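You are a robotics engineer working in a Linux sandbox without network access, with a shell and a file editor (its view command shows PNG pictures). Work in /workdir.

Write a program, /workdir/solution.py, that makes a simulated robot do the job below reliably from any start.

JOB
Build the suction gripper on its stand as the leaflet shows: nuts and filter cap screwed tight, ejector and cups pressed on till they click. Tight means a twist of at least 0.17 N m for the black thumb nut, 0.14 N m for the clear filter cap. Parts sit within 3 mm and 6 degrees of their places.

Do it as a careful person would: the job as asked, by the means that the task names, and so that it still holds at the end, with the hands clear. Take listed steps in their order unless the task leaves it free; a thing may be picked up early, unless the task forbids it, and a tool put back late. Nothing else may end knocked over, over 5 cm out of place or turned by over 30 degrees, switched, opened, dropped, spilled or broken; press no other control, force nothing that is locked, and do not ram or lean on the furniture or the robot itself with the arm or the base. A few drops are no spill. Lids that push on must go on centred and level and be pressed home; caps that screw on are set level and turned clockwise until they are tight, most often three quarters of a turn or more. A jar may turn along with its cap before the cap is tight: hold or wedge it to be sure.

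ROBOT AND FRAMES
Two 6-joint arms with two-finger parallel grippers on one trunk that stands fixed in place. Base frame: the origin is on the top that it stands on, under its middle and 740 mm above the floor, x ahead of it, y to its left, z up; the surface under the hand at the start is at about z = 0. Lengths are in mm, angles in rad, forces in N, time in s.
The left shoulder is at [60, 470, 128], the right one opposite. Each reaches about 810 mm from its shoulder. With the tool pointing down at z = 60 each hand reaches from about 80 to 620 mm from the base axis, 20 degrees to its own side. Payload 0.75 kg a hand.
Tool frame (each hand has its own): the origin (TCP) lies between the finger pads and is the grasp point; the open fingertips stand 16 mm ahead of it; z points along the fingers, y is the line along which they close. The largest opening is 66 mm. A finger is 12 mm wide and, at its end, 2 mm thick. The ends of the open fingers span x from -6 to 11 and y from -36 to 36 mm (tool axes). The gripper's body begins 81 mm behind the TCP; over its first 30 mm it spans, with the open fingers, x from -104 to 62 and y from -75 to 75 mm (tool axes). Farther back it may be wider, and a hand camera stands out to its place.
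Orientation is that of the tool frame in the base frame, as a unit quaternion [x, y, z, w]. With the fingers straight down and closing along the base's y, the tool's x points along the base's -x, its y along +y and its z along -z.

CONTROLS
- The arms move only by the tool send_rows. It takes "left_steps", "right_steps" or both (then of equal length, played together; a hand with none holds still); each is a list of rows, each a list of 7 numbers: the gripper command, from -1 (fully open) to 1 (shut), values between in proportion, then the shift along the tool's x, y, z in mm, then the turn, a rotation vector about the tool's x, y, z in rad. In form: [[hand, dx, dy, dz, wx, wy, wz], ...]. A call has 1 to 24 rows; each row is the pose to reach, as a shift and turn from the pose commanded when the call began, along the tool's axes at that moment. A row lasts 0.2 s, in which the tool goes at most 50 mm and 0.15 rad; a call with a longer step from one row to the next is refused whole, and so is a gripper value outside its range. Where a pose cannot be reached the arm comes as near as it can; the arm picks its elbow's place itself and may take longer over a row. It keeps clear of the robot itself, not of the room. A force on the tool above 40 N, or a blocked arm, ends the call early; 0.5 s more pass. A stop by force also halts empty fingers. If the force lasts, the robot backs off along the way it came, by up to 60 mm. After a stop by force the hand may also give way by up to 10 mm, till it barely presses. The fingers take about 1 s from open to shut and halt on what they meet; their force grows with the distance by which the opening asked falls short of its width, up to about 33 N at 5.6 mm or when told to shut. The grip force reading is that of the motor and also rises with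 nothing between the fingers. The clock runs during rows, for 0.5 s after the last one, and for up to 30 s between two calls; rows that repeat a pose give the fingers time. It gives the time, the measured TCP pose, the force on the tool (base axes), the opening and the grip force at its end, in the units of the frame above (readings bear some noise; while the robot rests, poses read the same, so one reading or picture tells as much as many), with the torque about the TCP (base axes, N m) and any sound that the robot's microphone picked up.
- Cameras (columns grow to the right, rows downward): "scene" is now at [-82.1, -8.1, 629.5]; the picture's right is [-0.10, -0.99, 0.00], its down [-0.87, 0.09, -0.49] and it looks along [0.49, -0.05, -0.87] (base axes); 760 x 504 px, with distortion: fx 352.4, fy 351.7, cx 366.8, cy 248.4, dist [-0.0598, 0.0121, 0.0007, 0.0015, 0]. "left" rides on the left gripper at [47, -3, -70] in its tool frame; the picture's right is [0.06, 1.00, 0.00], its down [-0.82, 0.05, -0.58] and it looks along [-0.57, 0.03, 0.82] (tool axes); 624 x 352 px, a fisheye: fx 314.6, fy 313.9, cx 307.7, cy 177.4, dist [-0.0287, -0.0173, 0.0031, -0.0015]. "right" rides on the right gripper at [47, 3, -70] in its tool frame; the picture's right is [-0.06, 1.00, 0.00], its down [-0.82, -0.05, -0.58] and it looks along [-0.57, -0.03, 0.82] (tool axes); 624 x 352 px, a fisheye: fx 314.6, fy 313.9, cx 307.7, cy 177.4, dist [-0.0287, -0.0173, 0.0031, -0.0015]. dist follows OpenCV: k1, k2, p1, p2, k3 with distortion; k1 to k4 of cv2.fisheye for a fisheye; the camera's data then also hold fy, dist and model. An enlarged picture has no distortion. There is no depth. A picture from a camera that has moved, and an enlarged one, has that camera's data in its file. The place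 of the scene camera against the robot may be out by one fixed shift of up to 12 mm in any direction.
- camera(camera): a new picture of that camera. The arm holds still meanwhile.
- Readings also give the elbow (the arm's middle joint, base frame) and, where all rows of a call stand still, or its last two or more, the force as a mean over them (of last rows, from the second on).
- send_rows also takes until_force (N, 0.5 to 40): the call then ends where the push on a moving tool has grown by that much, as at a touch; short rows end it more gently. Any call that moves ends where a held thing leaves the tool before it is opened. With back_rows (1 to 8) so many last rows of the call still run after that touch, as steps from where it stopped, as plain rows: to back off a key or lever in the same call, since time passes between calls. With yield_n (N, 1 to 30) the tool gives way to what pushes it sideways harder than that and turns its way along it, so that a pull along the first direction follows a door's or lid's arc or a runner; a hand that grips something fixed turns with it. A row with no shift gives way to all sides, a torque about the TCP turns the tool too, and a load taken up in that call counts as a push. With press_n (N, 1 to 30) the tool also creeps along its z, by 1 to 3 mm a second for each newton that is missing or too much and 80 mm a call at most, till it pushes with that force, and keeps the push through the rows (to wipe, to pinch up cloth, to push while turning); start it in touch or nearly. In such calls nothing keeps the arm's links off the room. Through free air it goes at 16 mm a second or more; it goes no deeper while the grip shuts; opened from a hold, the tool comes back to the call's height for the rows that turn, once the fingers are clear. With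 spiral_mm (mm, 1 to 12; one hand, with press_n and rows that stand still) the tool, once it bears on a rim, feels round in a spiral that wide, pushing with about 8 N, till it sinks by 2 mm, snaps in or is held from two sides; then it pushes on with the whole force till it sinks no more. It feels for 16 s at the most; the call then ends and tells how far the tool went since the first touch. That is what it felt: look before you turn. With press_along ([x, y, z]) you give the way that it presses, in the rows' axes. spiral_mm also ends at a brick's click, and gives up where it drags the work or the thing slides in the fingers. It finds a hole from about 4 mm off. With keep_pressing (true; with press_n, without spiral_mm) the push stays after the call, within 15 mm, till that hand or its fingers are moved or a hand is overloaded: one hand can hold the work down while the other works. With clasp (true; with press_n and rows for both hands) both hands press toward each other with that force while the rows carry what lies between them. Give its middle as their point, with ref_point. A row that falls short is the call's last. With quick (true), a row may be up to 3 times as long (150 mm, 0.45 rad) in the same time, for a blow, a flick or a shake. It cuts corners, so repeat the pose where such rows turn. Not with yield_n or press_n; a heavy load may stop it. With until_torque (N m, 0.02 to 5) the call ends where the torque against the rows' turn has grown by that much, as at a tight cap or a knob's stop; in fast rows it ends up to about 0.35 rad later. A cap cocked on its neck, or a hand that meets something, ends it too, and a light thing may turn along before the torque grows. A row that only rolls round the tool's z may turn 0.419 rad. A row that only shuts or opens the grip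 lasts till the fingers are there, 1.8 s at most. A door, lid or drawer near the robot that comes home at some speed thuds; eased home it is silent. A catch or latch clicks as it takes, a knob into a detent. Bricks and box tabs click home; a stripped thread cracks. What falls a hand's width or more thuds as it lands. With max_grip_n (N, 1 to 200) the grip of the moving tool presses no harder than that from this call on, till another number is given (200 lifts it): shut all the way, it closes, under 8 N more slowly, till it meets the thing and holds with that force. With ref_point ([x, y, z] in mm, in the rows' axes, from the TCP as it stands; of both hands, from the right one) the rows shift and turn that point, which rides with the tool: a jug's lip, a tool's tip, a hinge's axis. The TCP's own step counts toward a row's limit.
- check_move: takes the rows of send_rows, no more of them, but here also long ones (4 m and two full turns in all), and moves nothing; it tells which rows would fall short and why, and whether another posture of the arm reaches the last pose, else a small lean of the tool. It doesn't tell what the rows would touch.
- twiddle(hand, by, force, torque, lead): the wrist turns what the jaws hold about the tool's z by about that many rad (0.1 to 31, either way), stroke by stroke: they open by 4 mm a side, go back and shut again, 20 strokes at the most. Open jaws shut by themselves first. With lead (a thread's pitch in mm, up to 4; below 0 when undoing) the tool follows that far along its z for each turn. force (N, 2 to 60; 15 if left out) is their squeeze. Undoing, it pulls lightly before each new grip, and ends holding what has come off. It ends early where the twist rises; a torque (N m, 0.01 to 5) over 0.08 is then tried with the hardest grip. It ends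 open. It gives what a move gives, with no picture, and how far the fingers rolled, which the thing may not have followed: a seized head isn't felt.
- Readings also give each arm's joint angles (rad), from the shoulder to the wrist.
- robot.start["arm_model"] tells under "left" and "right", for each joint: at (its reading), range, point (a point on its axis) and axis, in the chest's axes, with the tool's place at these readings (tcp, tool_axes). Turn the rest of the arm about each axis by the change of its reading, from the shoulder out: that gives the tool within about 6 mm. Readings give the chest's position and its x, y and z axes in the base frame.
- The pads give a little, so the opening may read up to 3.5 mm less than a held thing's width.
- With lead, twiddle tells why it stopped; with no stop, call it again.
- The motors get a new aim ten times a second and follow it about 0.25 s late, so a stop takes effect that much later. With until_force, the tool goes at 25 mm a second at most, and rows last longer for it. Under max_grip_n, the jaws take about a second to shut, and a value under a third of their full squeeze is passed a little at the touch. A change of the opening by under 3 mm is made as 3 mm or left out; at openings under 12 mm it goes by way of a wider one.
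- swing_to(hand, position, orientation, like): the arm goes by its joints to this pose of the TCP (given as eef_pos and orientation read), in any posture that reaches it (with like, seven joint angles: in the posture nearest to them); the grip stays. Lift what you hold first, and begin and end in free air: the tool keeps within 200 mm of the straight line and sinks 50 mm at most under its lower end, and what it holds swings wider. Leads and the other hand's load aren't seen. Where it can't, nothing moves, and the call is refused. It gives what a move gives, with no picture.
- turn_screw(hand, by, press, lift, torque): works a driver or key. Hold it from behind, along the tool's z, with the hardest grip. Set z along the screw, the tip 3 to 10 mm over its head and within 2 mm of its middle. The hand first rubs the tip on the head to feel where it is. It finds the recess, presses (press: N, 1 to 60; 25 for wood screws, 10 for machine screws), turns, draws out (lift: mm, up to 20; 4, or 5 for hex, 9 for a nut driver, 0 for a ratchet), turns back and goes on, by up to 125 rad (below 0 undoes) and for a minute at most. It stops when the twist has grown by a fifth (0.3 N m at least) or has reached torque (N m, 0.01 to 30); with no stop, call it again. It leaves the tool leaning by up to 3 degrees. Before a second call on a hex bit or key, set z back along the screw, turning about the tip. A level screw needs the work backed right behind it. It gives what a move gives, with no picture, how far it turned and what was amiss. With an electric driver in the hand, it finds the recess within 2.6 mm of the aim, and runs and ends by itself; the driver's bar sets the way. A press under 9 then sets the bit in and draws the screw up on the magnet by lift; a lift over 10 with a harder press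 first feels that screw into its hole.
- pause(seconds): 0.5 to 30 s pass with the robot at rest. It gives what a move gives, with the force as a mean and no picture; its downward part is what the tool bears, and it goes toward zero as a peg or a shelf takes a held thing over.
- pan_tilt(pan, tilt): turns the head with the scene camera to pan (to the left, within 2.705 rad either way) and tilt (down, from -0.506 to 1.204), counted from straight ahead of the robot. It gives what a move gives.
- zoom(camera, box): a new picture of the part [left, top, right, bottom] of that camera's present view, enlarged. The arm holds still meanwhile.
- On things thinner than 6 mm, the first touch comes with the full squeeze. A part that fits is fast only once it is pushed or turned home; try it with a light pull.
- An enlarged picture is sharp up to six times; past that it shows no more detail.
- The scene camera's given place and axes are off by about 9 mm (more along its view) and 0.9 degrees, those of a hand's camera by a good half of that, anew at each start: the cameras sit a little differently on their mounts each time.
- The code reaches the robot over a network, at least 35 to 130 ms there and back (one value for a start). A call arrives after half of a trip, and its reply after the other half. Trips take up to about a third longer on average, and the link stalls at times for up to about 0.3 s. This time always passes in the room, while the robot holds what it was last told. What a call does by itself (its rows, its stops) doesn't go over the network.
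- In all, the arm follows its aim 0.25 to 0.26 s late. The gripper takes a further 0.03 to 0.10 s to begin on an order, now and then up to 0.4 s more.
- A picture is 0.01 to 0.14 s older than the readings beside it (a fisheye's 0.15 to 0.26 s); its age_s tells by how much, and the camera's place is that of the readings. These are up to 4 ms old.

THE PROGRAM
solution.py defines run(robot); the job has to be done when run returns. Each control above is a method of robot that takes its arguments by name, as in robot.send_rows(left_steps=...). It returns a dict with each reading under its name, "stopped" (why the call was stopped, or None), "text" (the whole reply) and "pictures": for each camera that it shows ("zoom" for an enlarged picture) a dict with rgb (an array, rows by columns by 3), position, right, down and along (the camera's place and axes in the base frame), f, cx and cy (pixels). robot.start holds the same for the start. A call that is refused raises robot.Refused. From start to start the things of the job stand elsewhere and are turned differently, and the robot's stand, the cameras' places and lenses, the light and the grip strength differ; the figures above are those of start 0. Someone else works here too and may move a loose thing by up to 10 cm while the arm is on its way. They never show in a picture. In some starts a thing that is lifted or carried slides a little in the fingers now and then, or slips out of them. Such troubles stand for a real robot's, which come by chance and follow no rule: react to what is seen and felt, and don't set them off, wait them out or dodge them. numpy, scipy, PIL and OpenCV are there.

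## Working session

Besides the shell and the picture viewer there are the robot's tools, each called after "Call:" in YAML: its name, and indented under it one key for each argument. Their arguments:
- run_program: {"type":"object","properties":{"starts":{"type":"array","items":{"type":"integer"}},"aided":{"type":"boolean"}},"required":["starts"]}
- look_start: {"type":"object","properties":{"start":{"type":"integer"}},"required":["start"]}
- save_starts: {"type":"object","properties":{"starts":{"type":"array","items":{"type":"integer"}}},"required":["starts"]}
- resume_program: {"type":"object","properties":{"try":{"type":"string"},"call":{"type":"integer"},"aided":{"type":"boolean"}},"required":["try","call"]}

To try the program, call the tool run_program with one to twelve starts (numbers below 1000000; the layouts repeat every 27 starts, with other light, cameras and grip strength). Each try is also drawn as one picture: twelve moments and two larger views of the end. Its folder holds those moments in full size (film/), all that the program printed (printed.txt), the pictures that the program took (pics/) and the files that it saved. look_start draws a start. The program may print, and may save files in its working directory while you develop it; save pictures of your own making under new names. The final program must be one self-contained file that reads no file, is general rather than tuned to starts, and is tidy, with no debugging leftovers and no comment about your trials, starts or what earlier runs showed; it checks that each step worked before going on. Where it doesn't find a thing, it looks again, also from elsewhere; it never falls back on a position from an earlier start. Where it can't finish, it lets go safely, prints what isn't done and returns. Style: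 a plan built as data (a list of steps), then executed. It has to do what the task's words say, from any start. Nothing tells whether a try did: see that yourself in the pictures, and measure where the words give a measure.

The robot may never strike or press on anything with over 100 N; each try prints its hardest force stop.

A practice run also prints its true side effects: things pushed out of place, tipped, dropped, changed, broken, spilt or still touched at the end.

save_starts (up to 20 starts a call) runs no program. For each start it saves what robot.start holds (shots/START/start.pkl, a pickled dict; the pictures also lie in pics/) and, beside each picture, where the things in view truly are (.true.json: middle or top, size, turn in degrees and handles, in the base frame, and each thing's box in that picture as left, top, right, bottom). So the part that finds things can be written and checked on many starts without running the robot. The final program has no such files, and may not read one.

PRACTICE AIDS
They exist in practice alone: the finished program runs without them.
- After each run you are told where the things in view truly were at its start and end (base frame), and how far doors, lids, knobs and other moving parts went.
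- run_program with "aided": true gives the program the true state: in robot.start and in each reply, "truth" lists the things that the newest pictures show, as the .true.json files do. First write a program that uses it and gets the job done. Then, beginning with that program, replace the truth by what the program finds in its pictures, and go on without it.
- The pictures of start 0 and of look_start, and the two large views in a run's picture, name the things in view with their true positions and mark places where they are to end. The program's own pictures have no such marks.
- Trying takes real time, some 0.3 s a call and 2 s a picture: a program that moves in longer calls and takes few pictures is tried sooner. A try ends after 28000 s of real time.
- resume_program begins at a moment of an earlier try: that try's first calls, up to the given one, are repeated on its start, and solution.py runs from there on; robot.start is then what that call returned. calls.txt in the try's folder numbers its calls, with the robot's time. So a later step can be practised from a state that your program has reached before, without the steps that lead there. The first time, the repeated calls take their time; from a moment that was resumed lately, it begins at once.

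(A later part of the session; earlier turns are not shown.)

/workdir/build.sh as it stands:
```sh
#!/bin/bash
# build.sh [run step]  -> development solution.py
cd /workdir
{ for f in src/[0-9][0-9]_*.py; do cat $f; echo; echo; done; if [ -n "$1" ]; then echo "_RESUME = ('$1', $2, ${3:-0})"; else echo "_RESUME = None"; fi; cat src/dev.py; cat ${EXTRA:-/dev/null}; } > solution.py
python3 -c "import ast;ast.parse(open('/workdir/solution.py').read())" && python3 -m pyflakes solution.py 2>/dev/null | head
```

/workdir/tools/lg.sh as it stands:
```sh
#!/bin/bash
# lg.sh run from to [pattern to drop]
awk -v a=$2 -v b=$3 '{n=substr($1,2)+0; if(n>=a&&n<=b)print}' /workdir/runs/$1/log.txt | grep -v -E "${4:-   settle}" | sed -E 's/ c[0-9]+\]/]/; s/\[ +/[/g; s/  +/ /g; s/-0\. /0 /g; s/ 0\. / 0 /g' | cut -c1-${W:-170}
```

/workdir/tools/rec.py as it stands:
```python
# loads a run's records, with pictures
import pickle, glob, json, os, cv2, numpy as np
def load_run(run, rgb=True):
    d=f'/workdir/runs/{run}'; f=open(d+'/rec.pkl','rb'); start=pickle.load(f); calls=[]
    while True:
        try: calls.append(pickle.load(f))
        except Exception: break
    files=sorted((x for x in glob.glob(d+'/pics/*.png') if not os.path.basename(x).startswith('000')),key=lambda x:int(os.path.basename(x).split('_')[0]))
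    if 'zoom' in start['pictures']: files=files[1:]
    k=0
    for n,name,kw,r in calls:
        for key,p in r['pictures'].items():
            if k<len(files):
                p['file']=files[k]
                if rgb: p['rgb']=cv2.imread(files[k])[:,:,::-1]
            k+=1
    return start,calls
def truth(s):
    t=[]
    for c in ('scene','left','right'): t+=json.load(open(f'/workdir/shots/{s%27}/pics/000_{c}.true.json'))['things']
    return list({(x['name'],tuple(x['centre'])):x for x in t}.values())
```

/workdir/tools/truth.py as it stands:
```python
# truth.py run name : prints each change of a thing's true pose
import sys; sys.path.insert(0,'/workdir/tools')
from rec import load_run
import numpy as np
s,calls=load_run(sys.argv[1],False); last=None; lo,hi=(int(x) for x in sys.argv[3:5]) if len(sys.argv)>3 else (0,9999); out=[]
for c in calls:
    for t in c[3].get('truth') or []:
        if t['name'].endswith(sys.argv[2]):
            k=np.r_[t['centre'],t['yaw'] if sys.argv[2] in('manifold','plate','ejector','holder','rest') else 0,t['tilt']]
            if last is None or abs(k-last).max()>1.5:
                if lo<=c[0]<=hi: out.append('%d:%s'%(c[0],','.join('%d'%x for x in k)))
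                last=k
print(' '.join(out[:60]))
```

```bash
cd /workdir; tools/lg.sh 052_start124 800 990 "settle|lower|press |localise|follow|line up" | cut -c1-200 | head -60; ls runs/052_start124/dbg | head -40
```

```text
[800 0s] resumed left [-0.6 -0.6 -3. -0.1 0.4 0 ]
[800 0s] resumed right [-0.1 0.1 0 0 0 0 ]
[800 0s] push cup 43.94 [198. -409. 10.] [0 -45. 0.]
[801 1459s] move right cost 0.81 [198. -370. 73.] [1.5 -0.3 1.5 0.1 -0.2 0.2]
[802 1459s] refind cup [0.64] [-0.5 0.4 0.4 0.5 -0.1 -0.3] TRUE+1.2,-0.6,-0.9/t88~88
[805 1464s] refind cup [0.7] [-0.4 -0.1 -0.2 -0.5 0.1 -0.1] TRUE+1.6,-0.5,-0.7/t88~88
[806 1466s] at grip [0.3 -1.2 0.3 0.3 -0.3 -0.3]
[807 1469s] TEXT send_rows right hand out of reach, approached as far as the arm can: row 13 (row 13: the arm would meet the robot's body; short by 3.0 mm and 0.0 rad)
[807 1469s] pushed [1.4 -38. 1.9 0.6 -1. -0.9] [1.9 0.7 -0.1]
[808 1472s] TROUBLE there was no way to get hold of the cup 
[810 1479s] move right cost 0.90 [380. -400. 250.] [1.5 4.1 -0.3 0.1 0.2 0.4]
[819 1479s] survey [('leaflet', 0.95, [547.0, 65.0, 132.0]), ('wide tray', 0.99, [259.0, -359.0, 9.0]), ('long tray', 0.98, [367.0, -389.0, 7.0]), ('cup', 0.7, [198.0, -4
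[819 1479s] plan right cup 18.04 [198. -435. 10.] [160. -70. 10.] w 27 tilts [15, 2]
[820 1490s] move right cost 0.84 [205. -435. 79.] [1.9 3.9 0.7 0.3 0 0.1]
[821 1490s] refind cup [0.59] [-0.2 -0.1 -0.1 0 0 -0.4] TRUE+0.9,-0.9,-0.4/t88~87
[823 1493s] refind cup [0.73] [-0.1 -0.5 -0.3 0 0 0.2] TRUE+1.0,-0.4,-0.1/t88~87
[824 1495s] at grip [0.4 -0.7 0.7 -0.2 -0.3 -0.1]
[825 1497s] shut 21.80 [-0.4 -0.2 -0.1 -0.3 0.1 -0.1]
[826 1497s] held cup [56.6 62.3] [-0.7 0.1 1.7 -0.6 0.1 0.1] TRUE+1.8,-0.1,-1.9/t87~87
[828 1505s] move right cost 1.80 [153. -82. 59.] [1.3 2.1 -0.6 -0.2 0.2 -0.1]
[840 1521s] refind cup [0.7] [0.6 -0.7 0.3 -0.1 0.1 0.1] TRUE+1.6,-0.8,-0.8/t88~87
[840 1521s] push cup 0.30 [150. -78. 11.] [45. 0 0.]
[841 1530s] move right cost 1.83 [117. -75. 75.] [2.4 1.4 -3. 0.2 -0.1 -0.2]
[842 1530s] refind cup [0.76] [1.6 0.4 -2. 0.5 -0.5 -0.6] TRUE-0.0,-1.1,+1.2/t88~88
[844 1533s] refind cup [0.84] [0.4 -0.1 0.1 -0.4 0.4 0 ] TRUE-0.4,-1.0,+1.1/t88~87
[845 1535s] at grip [-0.5 1.1 1.4 0 0.1 0.1]
[846 1539s] pushed [45.6 2.7 0.5 0.4 0.1 -0.8] [0. -2.8 0.1]
[847 1542s] TROUBLE there was no way to get hold of the cup 
[849 1549s] move right cost 0.99 [380. -400. 250.] [1.3 2.3 -2.5 0.6 -0.1 -0.1]
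[858 1549s] survey [('leaflet', 0.95, [547.0, 65.0, 132.0]), ('wide tray', 0.99, [259.0, -359.0, 9.0]), ('long tray', 0.98, [367.0, -389.0, 7.0]), ('cup', 0.74, [183.0, -
[858 1549s] push cup 0.30 [183. -78. 10.] [-31.8 31.8 0 ]
[859 1559s] move right cost 1.02 [203. -94. 75.] [1.7 1.8 -1.4 0.2 0.2 -0.2]
[860 1559s] refind cup [0.74] [0.5 0.6 -0.7 -0.1 0 -1. ] TRUE+0.8,-0.8,+0.3/t88~87
[864 1566s] refind cup [0.84] [0.4 0.2 0.6 0 0. 0.2] TRUE+0.5,-1.0,-0.3/t88~87
[865 1568s] at grip [0.6 -0.6 -0.4 -0.3 0.1 -0.3]
[866 1572s] pushed [-30.2 32. 1. -0.6 -0.1 -0.7] [0.2 -3.1 0.4]
[867 1575s] TROUBLE there was no way to get hold of the cup 
[869 1582s] move right cost 0.99 [380. -400. 250.] [0.3 3.1 -3. 0.6 0 0.2]
[878 1582s] survey [('leaflet', 0.95, [547.0, 65.0, 132.0]), ('wide tray', 0.99, [259.0, -359.0, 9.0]), ('long tray', 0.98, [367.0, -389.0, 7.0]), ('cup', 0.79, [159.0, -
[878 1582s] plan right cup 2.94 [159. -58. 10.] final w 21 tilts [43, 45]
[880 1593s] move right cost 1.71 [150. -65. 69.] [0.7 1.3 -0.4 0.3 0 0.3]
[881 1593s] refind cup [0.65] [0. 0.9 0 -0.3 0.3 -0.6] TRUE+1.2,-1.2,-0.4/t88~87
[885 1600s] refind cup [0.79] [0.1 -0.2 0.3 0 0. 0 ] TRUE+1.1,-1.1,-0.8/t88~87
[886 1602s] at grip [1.9 -0.1 0.5 0 0 -0.5]
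[887 1605s] shut 16.20 [2. 0 0.3 -0.1 -0.3 -0.1]
[888 1605s] held cup [42.6 66.7] [0.3 0.3 1.2 0.2 -0.1 2.3] TRUE+1.0,-1.4,-1.9/t88~87
[891 1616s] move right cost 1.77 [313. -54. 145.] [1.8 0.6 -5.6 -0.5 0.4 -0.2]
[896 1624s] held cup [62.3] [-0.4 0.2 2.1 -0.7 1.6 0 ] TRUE+0.8,-0.0,-1.0/t2~1
[904 1633s] seen cup [-0.1 -0.5 6.8 2.8 4.4 0 ] TRUE-0.0,+1.2,-0.2/t5~5
[906 1636s] seen cup [0.7 0.7 15.6 2.6 4.4 0 ] TRUE+0.2,+0.9,-0.0/t5~5
[906 1636s] trial lift 8.99 lag 0.19 True
[921 1657s] seen cup [-0.2 0 6.4 1.6 2.5 0 ] TRUE-0.5,+0.4,-0.8/t3~3
[925 1665s] TEXT send_rows heard: snap
[928 1671s] STEP 20 take the hands clear
[929 1673s] move left cost 0.18 [380. 430. 250.] [1.2 1.4 2. -0.2 -0.1 0.2]
[931 1680s] move right cost 1.68 [380. -400. 250.] [-0.4 0.8 1. 0.3 -0.2 0.1]
0802_cup.jpg
0805_cup.jpg
0819_survey.jpg
0821_cup.jpg
0823_cup.jpg
0826_cup.jpg
0830_held.jpg
0840_cup.jpg
0842_cup.jpg
0844_cup.jpg
0858_survey.jpg
0860_cup.jpg
0864_cup.jpg
0878_survey.jpg
0881_cup.jpg
0885_cup.jpg
0888_cup.jpg
0892_held.jpg
0896_cup.jpg
0898_held.jpg
0904_held.jpg
0906_held.jpg
0908_held.jpg
0912_held.jpg
0915_held.jpg
0921_held.jpg
```

```bash
cd /workdir; ./build.sh; rm -rf /tmp/src_053; cp -r src /tmp/src_053; du -sh runs; df -h /workdir | tail -1
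```

```text
15G	runs
/dev/vda        252G   17G   65G  21% /
```

Call:
run_program:
  starts: [135,136,137,138,139,140,141,142,143,144]
  aided: true

```text
start 135: the program ran to its end; ended at 1534 s after 826 calls; force stops 0; side effects: none; picture: runs/053_start135/film.png
truly, at the start (base frame, mm): blue manifold middle [228.0, 283.0, 23.0], turned -70.0 degrees; keeper plate middle [372.0, 337.0, 16.0], turned -95.0 degrees; white filter middle [394.0, -463.0, 11.0], turned 176.0 degrees; brass plunger middle [378.0, -38.0, 28.0], turned 132.0 degrees; brass plunger middle [69.0, -18.0, 28.0], turned -166.0 degrees; brass plunger middle [410.0, -103.0, 28.0], turned -139.0 degrees; brass plunger middle [275.0, -398.0, 28.0], turned -137.0 degrees; black thumb nut middle [186.0, -165.0, 8.0], turned 23.0 degrees; black thumb nut middle [204.0, -49.0, 8.0], turned 32.0 degrees; clear filter cap middle [470.0, -174.0, 18.0], turned 10.0 degrees; vacuum ejector middle [95.0, -278.0, 9.0], turned -141.0 degrees; red suction cup middle [201.0, -1.0, 10.0], turned 153.0 degrees; red suction cup middle [331.0, -416.0, 10.0], turned 6.0 degrees; red suction cup middle [213.0, -123.0, 10.0], turned -35.0 degrees; red suction cup middle [159.0, -59.0, 10.0], turned -91.0 degrees; leaflet middle [559.0, 80.0, 133.0], turned -97.0 degrees
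truly, at the end (base frame, mm): blue manifold middle [295.0, 29.0, 51.0], turned -90.0 degrees; keeper plate middle [294.0, 71.0, 55.0], turned 90.0 degrees; white filter middle [295.0, -72.0, 67.0], turned -163.0 degrees; brass plunger middle [311.0, 96.0, 64.0], turned -151.0 degrees; brass plunger middle [279.0, 46.0, 64.0], turned 14.0 degrees; brass plunger middle [311.0, 46.0, 64.0], turned 176.0 degrees; brass plunger middle [279.0, 96.0, 64.0], turned -2.0 degrees; black thumb nut middle [295.0, 11.0, 66.0], turned -80.0 degrees; black thumb nut middle [295.0, 133.0, 66.0], turned 133.0 degrees; clear filter cap middle [295.0, -72.0, 66.0], turned -72.0 degrees; vacuum ejector middle [295.0, -31.0, 68.0], turned -90.0 degrees; red suction cup middle [279.0, 46.0, 95.0], turned 173.0 degrees; red suction cup middle [311.0, 46.0, 95.0], turned -42.0 degrees; red suction cup middle [279.0, 96.0, 95.0], turned -179.0 degrees; red suction cup middle [311.0, 96.0, 95.0], turned 21.0 degrees; keeper rest middle [371.0, 337.0, 6.0], turned -95.0 degrees
press in the ejector: the ejector doesn't come free
press in the ejector: the ejector doesn't come free
The suction gripper is built.

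start 136: the program ran to its end; ended at 4032 s after 2014 calls; force stops 0; side effects: gr cup2 on the floor; picture: runs/053_start136/film.png
truly, at the start (base frame, mm): blue manifold middle [196.0, 223.0, 23.0], turned 52.0 degrees; keeper plate middle [351.0, 290.0, 16.0], turned -76.0 degrees; white filter middle [443.0, -279.0, 11.0], turned -1.0 degrees; brass plunger middle [203.0, 49.0, 28.0], turned -46.0 degrees; brass plunger middle [144.0, -261.0, 28.0], turned -65.0 degrees; brass plunger middle [240.0, -388.0, 28.0], turned -113.0 degrees; brass plunger middle [387.0, -455.0, 28.0], turned -2.0 degrees; black thumb nut middle [445.0, -363.0, 8.0], turned -141.0 degrees; black thumb nut middle [318.0, 7.0, 20.0], turned -126.0 degrees; clear filter cap middle [362.0, -191.0, 32.0], turned 13.0 degrees; vacuum ejector middle [525.0, -130.0, 9.0], turned 56.0 degrees; red suction cup middle [298.0, -137.0, 10.0], turned 141.0 degrees; red suction cup middle [202.0, -162.0, 10.0], turned 41.0 degrees; red suction cup middle [252.0, -111.0, 10.0], turned -159.0 degrees; red suction cup middle [158.0, -310.0, 10.0], turned 22.0 degrees; leaflet middle [514.0, 152.0, 133.0], turned -89.0 degrees
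truly, at the end (base frame, mm): 
press in the ejector: the ejector slipped out of the fingers
press on cup 1: the cup slipped out of the fingers
press on cup 4: no cup is to be seen
press on cup 4: no cup is to be seen
press on cup 4: no cup is to be seen
press on cup 4: no cup is to be seen
press on cup 4: no cup is to be seen
press on cup 4: no cup is to be seen
press on cup 4: no cup is to be seen
press on cup 4: no cup is to be seen
Not done: press on cup 4; take the hands clear

start 137: the program ran to its end; ended at 1492 s after 814 calls; force stops 0; side effects: none; picture: runs/053_start137/film.png
truly, at the start (base frame, mm): blue manifold middle [206.0, 237.0, 23.0], turned -123.0 degrees; keeper plate middle [361.0, 252.0, 16.0], turned -92.0 degrees; white filter middle [331.0, -327.0, 11.0], turned -151.0 degrees; brass plunger middle [527.0, -184.0, 28.0], turned 82.0 degrees; brass plunger middle [489.0, -262.0, 28.0], turned -53.0 degrees; brass plunger middle [123.0, -64.0, 28.0], turned 3.0 degrees; brass plunger middle [217.0, -125.0, 28.0], turned 92.0 degrees; black thumb nut middle [211.0, -70.0, 8.0], turned -161.0 degrees; black thumb nut middle [442.0, -314.0, 8.0], turned -13.0 degrees; clear filter cap middle [376.0, -187.0, 32.0], turned -92.0 degrees; vacuum ejector middle [243.0, -410.0, 9.0], turned 43.0 degrees; red suction cup middle [176.0, -201.0, 10.0], turned 85.0 degrees; red suction cup middle [385.0, -65.0, 10.0], turned 62.0 degrees; red suction cup middle [181.0, -16.0, 10.0], turned -35.0 degrees; red suction cup middle [280.0, 38.0, 22.0], turned 172.0 degrees; plunger holder middle [260.0, -260.0, 9.0], turned -90.0 degrees
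truly, at the end (base frame, mm): blue manifold middle [295.0, 29.0, 51.0], turned -90.0 degrees; keeper plate middle [295.0, 73.0, 55.0], turned 90.0 degrees; white filter middle [295.0, -72.0, 67.0], turned 43.0 degrees; brass plunger middle [279.0, 47.0, 64.0], turned -23.0 degrees; brass plunger middle [311.0, 47.0, 64.0], turned -159.0 degrees; brass plunger middle [311.0, 97.0, 64.0], turned 3.0 degrees; brass plunger middle [279.0, 97.0, 64.0], turned -179.0 degrees; black thumb nut middle [296.0, 133.0, 67.0], turned 97.0 degrees; black thumb nut middle [295.0, 11.0, 66.0], turned 28.0 degrees; clear filter cap middle [295.0, -72.0, 66.0], turned 149.0 degrees; vacuum ejector middle [294.0, -30.0, 68.0], turned -90.0 degrees; red suction cup middle [279.0, 47.0, 95.0], turned -176.0 degrees; red suction cup middle [311.0, 47.0, 95.0], turned 47.0 degrees; red suction cup middle [311.0, 97.0, 95.0], turned -72.0 degrees; red suction cup middle [279.0, 97.0, 95.0], turned -109.0 degrees; fittings holder middle [380.0, -260.0, 7.0], turned -90.0 degrees
The suction gripper is built.

start 138: the program ran to its end; ended at 1450 s after 812 calls; force stops 0; side effects: none; picture: runs/053_start138/film.png
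truly, at the start (base frame, mm): blue manifold middle [75.0, 235.0, 23.0], turned -104.0 degrees; keeper plate middle [227.0, 306.0, 16.0], turned -127.0 degrees; white filter middle [330.0, -162.0, 11.0], turned 82.0 degrees; brass plunger middle [95.0, -42.0, 28.0], turned -163.0 degrees; brass plunger middle [395.0, -219.0, 28.0], turned -71.0 degrees; brass plunger middle [46.0, -66.0, 28.0], turned 167.0 degrees; brass plunger middle [297.0, -463.0, 28.0], turned -155.0 degrees; black thumb nut middle [272.0, -187.0, 8.0], turned -147.0 degrees; black thumb nut middle [382.0, -459.0, 8.0], turned 170.0 degrees; clear filter cap middle [348.0, -21.0, 18.0], turned 131.0 degrees; vacuum ejector middle [84.0, -302.0, 9.0], turned -20.0 degrees; red suction cup middle [130.0, -138.0, 10.0], turned 104.0 degrees; red suction cup middle [286.0, -355.0, 10.0], turned -11.0 degrees; red suction cup middle [187.0, -176.0, 10.0], turned 40.0 degrees; red suction cup middle [333.0, -417.0, 24.0], turned 24.0 degrees; keeper rest middle [227.0, 306.0, 6.0], turned -127.0 degrees
truly, at the end (base frame, mm): blue manifold middle [245.0, -21.0, 51.0], turned -90.0 degrees; keeper plate middle [245.0, 22.0, 55.0], turned 90.0 degrees; white filter middle [245.0, -122.0, 67.0], turned -157.0 degrees; brass plunger middle [261.0, -3.0, 64.0], turned 33.0 degrees; brass plunger middle [262.0, 47.0, 64.0], turned 35.0 degrees; brass plunger middle [230.0, -3.0, 64.0], turned 78.0 degrees; brass plunger middle [229.0, 47.0, 64.0], turned 33.0 degrees; black thumb nut middle [245.0, -39.0, 66.0], turned 13.0 degrees; black thumb nut middle [246.0, 83.0, 66.0], turned 149.0 degrees; clear filter cap middle [245.0, -122.0, 66.0], turned 119.0 degrees; vacuum ejector middle [244.0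, -80.0, 69.0], turned -90.0 degrees; red suction cup middle [229.0, -3.0, 96.0], turned 169.0 degrees; red suction cup middle [262.0, -3.0, 96.0], turned 129.0 degrees; red suction cup middle [262.0, 47.0, 95.0], turned 50.0 degrees; red suction cup middle [229.0, 47.0, 95.0], turned -144.0 degrees; fittings holder middle [330.0, -310.0, 7.0], turned -90.0 degrees
put on the filter: the filter slipped out of the fingers
The suction gripper is built.

start 139: the program ran to its end; ended at 1299 s after 724 calls; force stops 0; side effects: none; picture: runs/053_start139/film.png
truly, at the start (base frame, mm): blue manifold middle [6.0, 293.0, 23.0], turned -12.0 degrees; keeper plate middle [286.0, 254.0, 16.0], turned -98.0 degrees; white filter middle [112.0, -12.0, 11.0], turned 108.0 degrees; brass plunger middle [400.0, -214.0, 28.0], turned 48.0 degrees; brass plunger middle [41.0, -127.0, 28.0], turned -128.0 degrees; brass plunger middle [-47.0, -129.0, 28.0], turned -140.0 degrees; brass plunger middle [487.0, -175.0, 28.0], turned -180.0 degrees; black thumb nut middle [96.0, -92.0, 8.0], turned 123.0 degrees; black thumb nut middle [277.0, 71.0, 8.0], turned -161.0 degrees; clear filter cap middle [342.0, -326.0, 18.0], turned -40.0 degrees; vacuum ejector middle [250.0, -455.0, 9.0], turned -179.0 degrees; red suction cup middle [123.0, 117.0, 14.0], turned -150.0 degrees; red suction cup middle [339.0, -419.0, 10.0], turned -180.0 degrees; red suction cup middle [259.0, 8.0, 10.0], turned -68.0 degrees; red suction cup middle [223.0, -222.0, 10.0], turned 112.0 degrees; leaflet middle [473.0, 135.0, 133.0], turned -95.0 degrees
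truly, at the end (base frame, mm): blue manifold middle [195.0, 29.0, 51.0], turned -90.0 degrees; keeper plate middle [195.0, 71.0, 55.0], turned 90.0 degrees; white filter middle [195.0, -72.0, 67.0], turned 96.0 degrees; brass plunger middle [210.0, 47.0, 64.0], turned -56.0 degrees; brass plunger middle [179.0, 97.0, 64.0], turned -144.0 degrees; brass plunger middle [211.0, 97.0, 64.0], turned -114.0 degrees; brass plunger middle [178.0, 47.0, 64.0], turned -7.0 degrees; black thumb nut middle [195.0, 11.0, 66.0], turned -20.0 degrees; black thumb nut middle [194.0, 133.0, 66.0], turned -74.0 degrees; clear filter cap middle [195.0, -72.0, 66.0], turned -64.0 degrees; vacuum ejector middle [194.0, -30.0, 68.0], turned -89.0 degrees; red suction cup middle [210.0, 47.0, 95.0], turned -51.0 degrees; red suction cup middle [179.0, 97.0, 95.0], turned -63.0 degrees; red suction cup middle [210.0, 97.0, 95.0], turned 28.0 degrees; red suction cup middle [179.0, 47.0, 96.0], turned -24.0 degrees; fittings holder middle [280.0, -260.0, 7.0], turned -90.0 degrees
The suction gripper is built.

start 140: the program ran to its end; ended at 1385 s after 794 calls; force stops 0; side effects: none; picture: runs/053_start140/film.png
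truly, at the start (base frame, mm): blue manifold middle [216.0, 270.0, 23.0], turned 48.0 degrees; keeper plate middle [400.0, 215.0, 16.0], turned -104.0 degrees; white filter middle [446.0, -490.0, 11.0], turned -97.0 degrees; brass plunger middle [358.0, -32.0, 28.0], turned 131.0 degrees; brass plunger middle [556.0, -266.0, 28.0], turned -21.0 degrees; brass plunger middle [310.0, -539.0, 28.0], turned 97.0 degrees; brass plunger middle [119.0, 12.0, 28.0], turned 123.0 degrees; black thumb nut middle [358.0, -100.0, 8.0], turned 97.0 degrees; black thumb nut middle [265.0, -38.0, 20.0], turned 93.0 degrees; clear filter cap middle [205.0, -436.0, 18.0], turned 4.0 degrees; vacuum ejector middle [452.0, -397.0, 28.0], turned -6.0 degrees; red suction cup middle [147.0, -270.0, 10.0], turned 26.0 degrees; red suction cup middle [318.0, -436.0, 10.0], turned 108.0 degrees; red suction cup middle [369.0, -248.0, 24.0], turned 85.0 degrees; red suction cup middle [405.0, -138.0, 10.0], turned 91.0 degrees; plunger holder middle [260.0, -310.0, 9.0], turned -90.0 degrees
truly, at the end (base frame, mm): blue manifold middle [295.0, -21.0, 51.0], turned -90.0 degrees; keeper plate middle [295.0, 21.0, 55.0], turned 90.0 degrees; white filter middle [295.0, -122.0, 67.0], turned -80.0 degrees; brass plunger middle [280.0, 47.0, 64.0], turned 99.0 degrees; brass plunger middle [311.0, -4.0, 64.0], turned -171.0 degrees; brass plunger middle [280.0, -3.0, 64.0], turned -127.0 degrees; brass plunger middle [312.0, 46.0, 64.0], turned 150.0 degrees; black thumb nut middle [296.0, 83.0, 66.0], turned -19.0 degrees; black thumb nut middle [295.0, -39.0, 66.0], turned 11.0 degrees; clear filter cap middle [295.0, -122.0, 66.0], turned 172.0 degrees; vacuum ejector middle [295.0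, -80.0, 68.0], turned -90.0 degrees; red suction cup middle [311.0, -4.0, 95.0], turned -17.0 degrees; red suction cup middle [312.0, 46.0, 96.0], turned -41.0 degrees; red suction cup middle [280.0, 47.0, 95.0], turned 169.0 degrees; red suction cup middle [280.0, -3.0, 95.0], turned -154.0 degrees; fittings holder middle [384.0, -298.0, 7.0], turned -89.0 degrees
The suction gripper is built.

start 141: the program ran to its end; ended at 1510 s after 846 calls; force stops 0; side effects: none; picture: runs/053_start141/film.png
truly, at the start (base frame, mm): blue manifold middle [130.0, 223.0, 23.0], turned 70.0 degrees; keeper plate middle [295.0, 326.0, 16.0], turned -106.0 degrees; white filter middle [191.0, -65.0, 11.0], turned -107.0 degrees; brass plunger middle [133.0, 22.0, 28.0], turned -77.0 degrees; brass plunger middle [215.0, 10.0, 28.0], turned 40.0 degrees; brass plunger middle [150.0, -328.0, 28.0], turned 45.0 degrees; brass plunger middle [231.0, -425.0, 28.0], turned 174.0 degrees; black thumb nut middle [307.0, -6.0, 20.0], turned -72.0 degrees; black thumb nut middle [475.0, -263.0, 8.0], turned 36.0 degrees; clear filter cap middle [194.0, -214.0, 18.0], turned -105.0 degrees; vacuum ejector middle [527.0, -133.0, 9.0], turned -30.0 degrees; red suction cup middle [323.0, -288.0, 10.0], turned 10.0 degrees; red suction cup middle [203.0, -121.0, 10.0], turned 1.0 degrees; red suction cup middle [402.0, -442.0, 10.0], turned -126.0 degrees; red suction cup middle [314.0, -130.0, 10.0], turned -105.0 degrees; plunger holder middle [260.0, -260.0, 9.0], turned -90.0 degrees
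truly, at the end (base frame, mm): blue manifold middle [295.0, 29.0, 51.0], turned -90.0 degrees; keeper plate middle [295.0, 72.0, 55.0], turned -90.0 degrees; white filter middle [294.0, -72.0, 67.0], turned -112.0 degrees; brass plunger middle [312.0, 96.0, 64.0], turned -63.0 degrees; brass plunger middle [311.0, 47.0, 64.0], turned 81.0 degrees; brass plunger middle [279.0, 47.0, 64.0], turned 134.0 degrees; brass plunger middle [279.0, 97.0, 64.0], turned -23.0 degrees; black thumb nut middle [296.0, 133.0, 66.0], turned -4.0 degrees; black thumb nut middle [295.0, 11.0, 66.0], turned 63.0 degrees; clear filter cap middle [294.0, -72.0, 66.0], turned -59.0 degrees; vacuum ejector middle [294.0, -30.0, 68.0], turned -90.0 degrees; red suction cup middle [311.0, 46.0, 96.0], turned -57.0 degrees; red suction cup middle [279.0, 97.0, 95.0], turned -147.0 degrees; red suction cup middle [312.0, 96.0, 95.0], turned -35.0 degrees; red suction cup middle [279.0, 46.0, 95.0], turned -79.0 degrees; keeper rest middle [295.0, 326.0, 6.0], turned -106.0 degrees
The suction gripper is built.

start 142: the program ran to its end; ended at 1598 s after 879 calls; force stops 0; side effects: none; picture: runs/053_start142/film.png
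truly, at the start (base frame, mm): blue manifold middle [88.0, 183.0, 23.0], turned 151.0 degrees; keeper plate middle [391.0, 290.0, 16.0], turned -69.0 degrees; white filter middle [182.0, -79.0, 11.0], turned -149.0 degrees; brass plunger middle [139.0, 57.0, 28.0], turned -162.0 degrees; brass plunger middle [458.0, -327.0, 28.0], turned 71.0 degrees; brass plunger middle [420.0, -55.0, 28.0], turned 132.0 degrees; brass plunger middle [218.0, -156.0, 28.0], turned 125.0 degrees; black thumb nut middle [414.0, 15.0, 8.0], turned -167.0 degrees; black thumb nut middle [325.0, -318.0, 22.0], turned -9.0 degrees; clear filter cap middle [172.0, -216.0, 18.0], turned -17.0 degrees; vacuum ejector middle [159.0, -5.0, 9.0], turned -170.0 degrees; red suction cup middle [382.0, -90.0, 10.0], turned -75.0 degrees; red suction cup middle [190.0, 65.0, 10.0], turned 74.0 degrees; red suction cup middle [304.0, -434.0, 10.0], turned -20.0 degrees; red suction cup middle [141.0, -347.0, 10.0], turned 166.0 degrees; leaflet middle [570.0, 72.0, 133.0], turned -93.0 degrees
truly, at the end (base frame, mm): blue manifold middle [295.0, 29.0, 51.0], turned -90.0 degrees; keeper plate middle [295.0, 71.0, 55.0], turned -90.0 degrees; white filter middle [295.0, -73.0, 67.0], turned -161.0 degrees; brass plunger middle [311.0, 97.0, 64.0], turned 47.0 degrees; brass plunger middle [311.0, 46.0, 64.0], turned -33.0 degrees; brass plunger middle [280.0, 96.0, 64.0], turned -171.0 degrees; brass plunger middle [280.0, 47.0, 64.0], turned -12.0 degrees; black thumb nut middle [296.0, 133.0, 66.0], turned -107.0 degrees; black thumb nut middle [295.0, 11.0, 66.0], turned -13.0 degrees; clear filter cap middle [295.0, -72.0, 66.0], turned -16.0 degrees; vacuum ejector middle [295.0,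 -30.0, 68.0], turned -91.0 degrees; red suction cup middle [280.0, 47.0, 95.0], turned 170.0 degrees; red suction cup middle [280.0, 96.0, 95.0], turned -153.0 degrees; red suction cup middle [312.0, 96.0, 96.0], turned -58.0 degrees; red suction cup middle [311.0, 47.0, 95.0], turned 49.0 degrees; fittings holder middle [366.0, -279.0, 7.0], turned -106.0 degrees
The suction gripper is built.

start 143: the program ran to its end; ended at 1611 s after 878 calls; force stops 0; side effects: none; picture: runs/053_start143/film.png
truly, at the start (base frame, mm): blue manifold middle [133.0, 245.0, 23.0], turned -82.0 degrees; keeper plate middle [330.0, 350.0, 16.0], turned -59.0 degrees; white filter middle [198.0, -39.0, 11.0], turned 69.0 degrees; brass plunger middle [463.0, -187.0, 28.0], turned 134.0 degrees; brass plunger middle [262.0, -440.0, 28.0], turned 98.0 degrees; brass plunger middle [69.0, -66.0, 28.0], turned 142.0 degrees; brass plunger middle [279.0, -133.0, 28.0], turned 162.0 degrees; black thumb nut middle [214.0, 132.0, 8.0], turned 56.0 degrees; black thumb nut middle [154.0, -31.0, 8.0], turned -127.0 degrees; clear filter cap middle [438.0, -346.0, 18.0], turned 171.0 degrees; vacuum ejector middle [395.0, -77.0, 9.0], turned 47.0 degrees; red suction cup middle [169.0, 19.0, 10.0], turned 162.0 degrees; red suction cup middle [363.0, -97.0, 14.0], turned -78.0 degrees; red suction cup middle [174.0, -379.0, 10.0], turned 35.0 degrees; red suction cup middle [186.0, -235.0, 10.0], turned -68.0 degrees; fittings holder middle [380.0, -260.0, 7.0], turned -90.0 degrees
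truly, at the end (base frame, mm): blue manifold middle [295.0, 29.0, 51.0], turned -90.0 degrees; keeper plate middle [295.0, 71.0, 55.0], turned -90.0 degrees; white filter middle [296.0, -72.0, 67.0], turned -21.0 degrees; brass plunger middle [311.0, 47.0, 64.0], turned 87.0 degrees; brass plunger middle [279.0, 47.0, 64.0], turned -102.0 degrees; brass plunger middle [310.0, 97.0, 64.0], turned -53.0 degrees; brass plunger middle [279.0, 97.0, 64.0], turned 121.0 degrees; black thumb nut middle [295.0, 11.0, 66.0], turned -38.0 degrees; black thumb nut middle [295.0, 133.0, 66.0], turned -23.0 degrees; clear filter cap middle [295.0, -72.0, 66.0], turned 159.0 degrees; vacuum ejector middle [294.0, -30.0, 68.0], turned -90.0 degrees; red suction cup middle [279.0, 47.0, 95.0], turned -168.0 degrees; red suction cup middle [279.0, 97.0, 95.0], turned 163.0 degrees; red suction cup middle [311.0, 47.0, 95.0], turned -22.0 degrees; red suction cup middle [310.0, 97.0, 96.0], turned 4.0 degrees; keeper rest middle [330.0, 350.0, 6.0], turned -59.0 degrees
The suction gripper is built.

start 144: the program ran to its end; ended at 1337 s after 736 calls; force stops 0; side effects: none; picture: runs/053_start144/film.png
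truly, at the start (base frame, mm): blue manifold middle [124.0, 278.0, 23.0], turned 171.0 degrees; keeper plate middle [324.0, 278.0, 16.0], turned -88.0 degrees; white filter middle [350.0, -95.0, 11.0], turned -20.0 degrees; brass plunger middle [165.0, 161.0, 28.0], turned 124.0 degrees; brass plunger middle [80.0, -268.0, 28.0], turned 102.0 degrees; brass plunger middle [489.0, -204.0, 28.0], turned 31.0 degrees; brass plunger middle [444.0, -206.0, 28.0], turned -112.0 degrees; black thumb nut middle [175.0, -19.0, 8.0], turned -64.0 degrees; black thumb nut middle [351.0, -417.0, 8.0], turned 167.0 degrees; clear filter cap middle [324.0, -22.0, 18.0], turned -137.0 degrees; vacuum ejector middle [517.0, -313.0, 9.0], turned -44.0 degrees; red suction cup middle [108.0, 42.0, 10.0], turned -177.0 degrees; red suction cup middle [262.0, -336.0, 10.0], turned 148.0 degrees; red suction cup middle [319.0, -185.0, 24.0], turned 103.0 degrees; red suction cup middle [200.0, -117.0, 10.0], turned 62.0 degrees; leaflet middle [514.0, 93.0, 133.0], turned -85.0 degrees
truly, at the end (base frame, mm): blue manifold middle [245.0, 29.0, 51.0], turned -90.0 degrees; keeper plate middle [245.0, 71.0, 55.0], turned -91.0 degrees; white filter middle [244.0, -72.0, 67.0], turned -121.0 degrees; brass plunger middle [262.0, 96.0, 64.0], turned 122.0 degrees; brass plunger middle [230.0, 47.0, 64.0], turned 178.0 degrees; brass plunger middle [261.0, 46.0, 64.0], turned -155.0 degrees; brass plunger middle [230.0, 97.0, 64.0], turned -98.0 degrees; black thumb nut middle [246.0, 133.0, 67.0], turned -154.0 degrees; black thumb nut middle [245.0, 11.0, 66.0], turned -44.0 degrees; clear filter cap middle [244.0, -72.0, 66.0], turned 180.0 degrees; vacuum ejector middle [244.0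, -30.0, 68.0], turned -90.0 degrees; red suction cup middle [262.0, 46.0, 96.0], turned -79.0 degrees; red suction cup middle [229.0, 47.0, 95.0], turned -175.0 degrees; red suction cup middle [230.0, 97.0, 95.0], turned -162.0 degrees; red suction cup middle [262.0, 96.0, 95.0], turned -56.0 degrees; fittings holder middle [330.0, -260.0, 7.0], turned -90.0 degrees
The suction gripper is built.
```

```bash
cd /workdir; grep -n "STEP\|TROUBLE\|STOPPED\|heard" runs/053_start136/log.txt | cut -c1-170 | sed -n 15,40p
```

```text
531:[479 856s c81] STEP 12 put on the filter
577:[517 922s c84] STEP 13 set on the filter cap
617:[548 971s c87] STEP 14 screw the filter cap tight
658:[593 1061s c91] STOPPED send_rows stopped in row 15 (right hand): the torque grew by the amount asked; the commanded pose is now the measured one
664:[599 1070s c92] STEP 15 press in the ejector
676:[609 1089s c94] STOPPED send_rows stopped in row 11 (right hand): the held thing left the tool; the commanded pose is now the measured one
678:[609 1089s c94] TROUBLE the ejector slipped out of the fingers 
681:[620 1097s c96] STEP 15 press in the ejector
731:[668 1185s c103] TEXT send_rows heard: snap
734:[671 1191s c103] STEP 16 press on cup 1
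745:[682 1218s c106] STOPPED send_rows stopped in row 10 (right hand): the held thing left the tool; the commanded pose is now the measured one
746:[682 1218s c106] TEXT send_rows heard: thud / stopped in row 10 (right hand): the held thing left the tool; the commanded pose is now the measured one
747:[682 1218s c106] TROUBLE the cup slipped out of the fingers 
748:[683 1220s c106] TEXT send_rows heard: thud, thud, thud, thud
751:[694 1226s c107] STEP 16 press on cup 1
816:[758 1353s c125] TEXT send_rows heard: snap
819:[761 1358s c125] STEP 17 press on cup 2
885:[825 1478s c139] TEXT send_rows heard: snap
888:[828 1484s c139] STEP 18 press on cup 3
956:[898 1617s c151] TEXT send_rows heard: snap
959:[901 1623s c151] STEP 19 press on cup 4
1071:[1038 1945s c180] TROUBLE no cup is to be seen 
1074:[1050 1954s c181] STEP 19 press on cup 4
1179:[1177 2250s c206] TROUBLE no cup is to be seen 
1182:[1190 2264s c207] STEP 19 press on cup 4
1291:[1329 2597s c234] TROUBLE no cup is to be seen 
```

```bash
cd /workdir; grep -n "STEP 1[56]\|TROUBLE" runs/053_start135/log.txt | cut -c1-170
```

```text
551:[500 871s c77] STEP 15 press in the ejector
651:[585 1005s c87] TROUBLE the ejector doesn't come free 
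654:[595 1010s c88] STEP 15 press in the ejector
670:[611 1087s c136] TROUBLE the ejector doesn't come free 
673:[621 1092s c146] STEP 15 press in the ejector
712:[652 1203s c204] STEP 16 press on cup 1
```

```bash
cd /workdir; sed -n 734,752p runs/053_start136/log.txt | cut -c1-220; python3 tools/truth.py 053_start136 cup | sed -n 1,60p | cut -c1-200 | tail -22
```

```text
[671 1191s c103] STEP 16 press on cup 1
[671 1191s c105]  plan right cup 2.60 [ 101. -145.   11.] final w 21 tilts [43, 45]
[673 1203s c105]   move right cost 3.17 [  89. -145.   70.] [-2.2 -2.6 -5.  -1.1  0.4  0.3]
[674 1203s c105]   localise 0.76 mswl [ 1.8 -0.8  0.1 -0.   0.1  0.3]
[674 1203s c105]   refind cup [0.68] [-0.3  0.8 -0.3 -0.  -0.4 -0.3] TRUE+1.7,-1.6,-0.8/t88~88
[675 1206s c105]    settle [-0.6  1.2 -1.8 -0.2  0.  -0. ]
[676 1208s c105]    settle [-0.1 -0.5  0.5  0.1 -0.2  0. ]
[677 1208s c106]   refind cup [0.79] [-0.3 -0.2 -0.1  0.   0.2  0.4] TRUE+2.0,-1.4,-0.8/t88~87
[678 1211s c106]   at grip [ 0.3  0.5  0.1 -0.3 -0.2 -0. ]
[679 1212s c106]   shut 16.40 [ 0.7  0.8 -0.4 -0.3 -0.2  0. ]
[680 1212s c106]   held cup [46.4 69.7] [ 0.4 -0.1  0.4 -0.1  0.1 -1.7] TRUE+2.6,-1.1,-1.1/t88~87
[682 1218s c106] STOPPED send_rows stopped in row 10 (right hand): the held thing left the tool; the commanded pose is now the measured one
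[682 1218s c106] TEXT send_rows heard: thud / stopped in row 10 (right hand): the held thing left the tool; the commanded pose is now the measured one
[682 1218s c106] TROUBLE the cup slipped out of the fingers 
[683 1220s c106] TEXT send_rows heard: thud, thud, thud, thud
[685 1226s c106]   move right cost 1.38 [ 380. -400.  250.] [-0.9  2.1 -3.8  1.1  0.6  0.2]
[694 1226s c107] survey [('leaflet', 0.8, [513.0, 152.0, 133.0]), ('wide tray', 0.99, [259.0, -260.0, 9.0]), ('long tray', 0.96, [379.0, -260.0, 7.0]), ('cup', 0.71, [157.0, -309.0, 10.0]), ('cup', 0.69, [201.0, -162.0, 
[694 1226s c107] STEP 16 press on cup 1
[694 1226s c107]   search [ -60. -160.    0.] 0
1:298,-137,10,0,88 1:202,-162,10,0,88 1:252,-111,10,0,88 1:158,-310,10,0,88 2:298,-137,10,0,88 2:202,-162,10,0,88 2:252,-111,10,0,88 2:158,-310,10,0,88 3:298,-137,10,0,88 3:202,-162,10,0,88 3:252,-111
```

```bash
cd /workdir; tools/lg.sh 053_start135 500 655 "settle|localise|  move" | cut -c1-150 | head -120
```

```text
[500 871s] STEP 15 press in the ejector
[500 871s] plan right ejector 9.63 [94. -278. 9.] [118. -170. 9.] w 40 tilts [15, 15]
[502 876s] refind ejector [0.65] [-1.2 0.6 0.5 0.1 0.3 -0.2] TRUE+1.9,-0.4,-0.5/t90~89
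[505 880s] refind ejector [0.67] [-0.3 0.2 0.5 -0.1 0.9 -0.1] TRUE+2.1,-0.7,-1.0/t90~89
[506 883s] at grip [-0.1 -0.4 -0.1 -0.3 -0.1 0.2]
[507 884s] shut 38.80 [-0.1 -1.2 -0.8 -0.4 -0.1 0.2]
[508 884s] held ejector [59.4] [-0.1 0 0.2 -1.3 1.2 -0.1] TRUE+2.6,-1.2,-1.2/t90~87
[512 890s] follow ejector 1.02 [102.7] 38.80
[514 894s] lower 4.50 [0.1 -1.3 -4.2 -0.2 -0.1 -0.2] [-0.3 0.1 0.3]
[515 895s] lower 9.00 [0.2 -0.4 -5.8 0 0 -0.2] [0.8 -2.4 8.2]
[516 897s] lower 13.50 [0.8 -0.1 -6.7 0.2 0.1 -0.2] [1.1 -6.3 24.8]
[520 901s] refind ejector [0.75] [0.1 0.1 1.7 0.5 1.8 0.1] TRUE+0.5,-1.6,-1.7/t90~88
[520 901s] plan right ejector 4.93 [90. -168. 11.] final w 40 tilts [28, 60]
[522 905s] refind ejector [0.69] [-2. -0.3 0 -0.5 -0.3 -0.2] TRUE+2.5,-1.3,-1.7/t90~88
[525 910s] refind ejector [0.6] [0.6 0.3 -0.3 -0.3 -0.2 0 ] TRUE+1.9,-1.6,-1.3/t90~88
[526 912s] at grip [1.3 0.8 0.3 -0.4 -0.2 -0.2]
[527 913s] shut 38.80 [1.2 0.4 -0.4 -0.3 -0.2 -0.3]
[528 913s] held ejector [59.6] [-0.6 0.1 0.3 0.5 -0.4 0.2] TRUE+3.5,-2.1,-1.6/t90~89
[532 922s] follow ejector -0.02 [18.5 100.5] [-0.5 11.8 -0.5 -1.1 0.7 -0.2] 38.80
[532 922s] line up [-2.3 11.9 34.9 -1.7 0.9 0.7] TRUE-0.0,+0.3,-1.9/t3~1
[534 924s] follow ejector 0.95 [95.2] 38.80
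[534 924s] line up [0.4 0.9 16.5 0.1 -0.4 -0.2] TRUE-0.1,+0.2,-1.5/t1~0
[537 929s] follow ejector 0.92 [92.6] 38.80
[537 929s] line up [0.3 -0.5 13.9 0.1 0.2 0 ] TRUE-0.3,+0.5,-1.8/t1~0
[538 931s] lower 4.50 [0.7 -0.1 -3.5 0.1 0 -0.2] [0.6 -0.3 2.1]
[539 932s] lower 9.00 [0.7 -0.3 -4.7 0.5 -0.2 -0.3] [0.1 -1.2 3.3]
[540 933s] lower 13.50 [1.2 0.6 -5. 1.1 -0.3 -0.2] [-2.9 -5.6 10. ]
[542 934s] follow ejector 0.94 [95.2] 38.80
[542 934s] seen ejector [0.6 -0.1 8.6 1. 0.2 -0.3] TRUE+0.4,+0.5,-0.6/t1~0
[544 938s] press 8 [-1.3 0.3 5.5] [-0.6 0 -0.5 0.2 -0.4 -0.1] 38.80 
[545 940s] press 12 [2.4 -2.5 10.4] [-0.2 -0.1 -1.7 0 -0.2 0 ] 38.80 
[546 942s] press 16 [-1.7 -1.9 15.5] [-0.2 -1.7 -2.3 -0.4 -0.1 0.3] 38.80 
[547 943s] press 20 [0.8 2.8 18.4] [0. -0.9 -1.1 -0.2 0.1 -0.1] 38.80 
[548 945s] press 24 [-1.6 -3. 22.8] [0.1 0 -0.2 0 -0.2 0.1] 38.80 
[549 947s] press 28 [-0.3 1.6 25. ] [-0.4 -0.3 -1. -0.2 -0.5 0.2] 38.80 
[550 949s] press 0 [1.5 0.5 -0.7] [-0.2 0.3 0.2 0.1 0.5 0 ] 38.80 
[551 949s] follow ejector 0.53 [76.7 92.6] [0.3 3.3 2.9 7.5 -0.8 -0.1] 38.80
[551 949s] seen ejector [0. 0.2 4.6 7.9 -1.4 0.1] TRUE+0.7,+0.7,-1.3/t7~7
[555 956s] follow ejector 0.92 [100.5] [-0.2 0.1 -0.3 -0.5 0.1 0.7] 38.80
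[555 956s] seen ejector [-2.8 3.3 27.8 9.2 -1.2 1. ] TRUE+0.4,+1.2,-0.3/t9~9
[555 956s] trial lift 23.41 lag 0.23 True
[556 956s] follow ejector 1.02 [103.1] 38.80
[556 956s] line up [-2.8 3.3 27.8 9.2 -1.2 1. ] TRUE+0.4,+1.2,-0.4/t9~9
[560 963s] follow ejector 0.96 [95.2] 38.80
[560 963s] line up [1.5 0.6 15.8 0.2 -0.6 -0.2] TRUE+0.9,+0.5,-1.8/t1~0
[564 970s] follow ejector 0.98 [97.8] 38.80
[564 970s] line up [-0.6 2.2 12.4 -0.3 0.6 0.1] TRUE+0.4,+0.7,-1.4/t1~0
[568 978s] follow ejector 0.96 [95.2] 38.80
[568 978s] line up [0 0.7 13.8 0.1 0.1 0.2] TRUE+0.1,+0.3,-1.8/t1~0
[569 979s] lower 4.50 [0.3 -0.1 -4. 0.2 -0.2 -0.1] [0.6 0.6 0.7]
[570 981s] lower 9.00 [0.9 -0.1 -5.4 0.5 -0.3 0.1] [-3.5 -5.4 7.1]
[572 982s] follow ejector 0.97 [97.8] 38.80
[572 982s] seen ejector [0.7 0.2 8.3 0.6 -0.1 0.2] TRUE+0.4,+1.1,-1.3/t0~0
[574 985s] press 8 [0.4 1.9 6.8] [-0.5 -0.6 -1.3 -0.1 -0.4 0.4] 38.80 
[575 987s] press 12 [-0.1 -1.3 10.4] [-0.3 -1. -1.5 -0.2 -0.2 0.3] 38.80 
[576 989s] press 16 [-1.1 -0.2 16.1] [0. -1.3 -1.7 -0.4 0.1 -0.1] 38.80 
[577 991s] press 20 [0.9 -1.6 17.2] [0.1 -0.2 -0.2 0.2 0 0.1] 38.80 
[578 993s] press 0 [-1.3 -3.2 1.7] [0.1 0 0.3 -0.1 0.3 0 ] 38.80 
[579 993s] follow ejector 0.45 [71.4 97.8] [0.1 3.2 1.7 7.9 -0.1 -0.3] 38.80
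[579 993s] seen ejector [0.1 0.1 5.2 7.8 -0.7 0.5] TRUE+1.3,+0.7,-0.9/t7~7
[582 998s] follow ejector 0.61 [97.8] [0 -0.7 -0.4 -2. 0 0. ] 38.80
[582 998s] seen ejector [0.1 0.3 13.8 5.5 -0.5 0.5] TRUE+1.2,-0.6,-0.6/t5~5
[582 998s] trial lift 8.97 lag 0.38 False
[585 1005s] TROUBLE the ejector doesn't come free 
[595 1010s] survey [('leaflet', 0.91, [559.0, 80.0, 133.0]), ('wide tray', 1.01, [259.0, -260.0, 9.0]), ('long tray', 1.0, [379.0, -260.0, 7.0]), ('cu
[595 1010s] STEP 15 press in the ejector
[595 1010s] plan right ejector 0.42 [294. -34. 73.] final w 40 tilts [1, 8]
[597 1016s] refind ejector [0.71] [0.7 0.8 0.3 -1.7 0.6 -0.2] TRUE+0.1,+0.1,-0.2/t6~6
[601 1047s] refind ejector [0.72] [-0.3 0.5 -1. -0.3 0.4 -0.2] TRUE+0.4,-0.4,+0.7/t6~5
[602 1073s] at grip [2.1 -1.1 1.8 0 0 0.1]
[603 1075s] shut 38.80 [0.8 -1.3 0.8 -0.2 0.4 0 ]
[604 1075s] held ejector [68.1] [0.1 0 1. 0.2 0.1 0.5] TRUE+0.5,-0.4,-0.2/t6~5
[608 1081s] follow ejector 0.97 [97.5] 38.80
[608 1081s] seen ejector [0.2 1.5 14.5 6. 0.9 0.5] TRUE+0.4,-1.6,-0.3/t6~6
[608 1081s] trial lift 9.04 lag 0.00 False
[611 1087s] TROUBLE the ejector doesn't come free 
[621 1092s] survey [('leaflet', 0.91, [559.0, 80.0, 133.0]), ('wide tray', 1.01, [259.0, -260.0, 9.0]), ('long tray', 1.0, [379.0, -260.0, 7.0]), ('cu
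[621 1092s] STEP 15 press in the ejector
[621 1092s] plan right ejector 0.41 [294. -34. 74.] final w 40 tilts [6, 0]
[623 1106s] refind ejector [0.76] [0.8 0.2 0.4 0.4 0.3 0.1] TRUE+0.6,-0.3,-1.0/t7~6
[626 1130s] refind ejector [0.77] [0.1 -0.3 -0.6 0.2 0.1 0 ] TRUE+0.6,+0.1,-0.4/t7~6
[627 1163s] at grip [0.7 0.3 -1.2 -0.1 0.2 0 ]
[628 1165s] shut 38.80 [0. -0.1 -2.4 -0.3 0.5 0 ]
[629 1165s] held ejector [69.1] [0. 0.4 0.1 -0.3 -0.5 0 ] TRUE+0.6,-0.3,-0.5/t7~5
[632 1169s] follow ejector 0.99 [100.5] 38.80
[632 1169s] seen ejector [-0.2 0.5 15.9 6.4 -0.6 -0.2] TRUE+0.6,-0.4,-0.7/t7~6
[632 1169s] trial lift 9.94 lag -0.25 True
[635 1175s] follow ejector 0.95 [95.7] 38.80
[635 1175s] line up [-1.9 -2.9 37.8 -0.4 0.4 -0.3] TRUE-0.2,-0.4,-0.7/t0~0
[639 1182s] follow ejector 0.97 [98.1] 38.80
[639 1182s] line up [-1.2 0.4 20. 0.2 -0.1 0 ] TRUE+0.3,-0.3,-2.0/t1~0
[641 1185s] follow ejector 0.99 [100.5] 38.80
[641 1185s] line up [0 -0.2 12.8 -0.1 0.2 0 ] TRUE-0.0,+0.2,-1.7/t0~0
[642 1187s] lower 4.50 [0. 0.4 -3.6 0.1 -0.1 0 ] [0.5 1.9 2.8]
[643 1188s] lower 9.00 [0.2 0.2 -4.1 0.1 -0.1 0 ] [-1.2 -0.9 11.8]
[645 1189s] follow ejector 0.90 [98.1] [0 0.2 0 0.6 0.1 -0.1] 38.80
[645 1189s] seen ejector [0.4 -0.1 7.8 0.5 0.2 -0.1] TRUE-0.4,+0.3,-0.8/t1~0
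[647 1193s] press 8 [0.8 1.8 6. ] [-0.5 0.1 -1. -0.1 0.2 0 ] 38.80 
[648 1195s] press 12 [-0.3 -1.8 12.4] [0.2 -0.2 -1.5 0 0. 0 ] 38.80 
[649 1197s] TEXT send_rows heard: snap
[649 1197s] press 16 [0.5 3.4 11.7] [-0.3 0.4 -3.5 -0.2 0.1 0 ] 38.80 SNAP
[650 1199s] press 0 [0.5 -1.6 -0.6] [0.1 0.1 -1. -0.1 0 0 ] 38.80 SNAP
[652 1203s] STEP 16 press on cup 1
[652 1203s] plan left cup 2.93 [212. -123. 10.] final w 21 tilts [43, 45]
```

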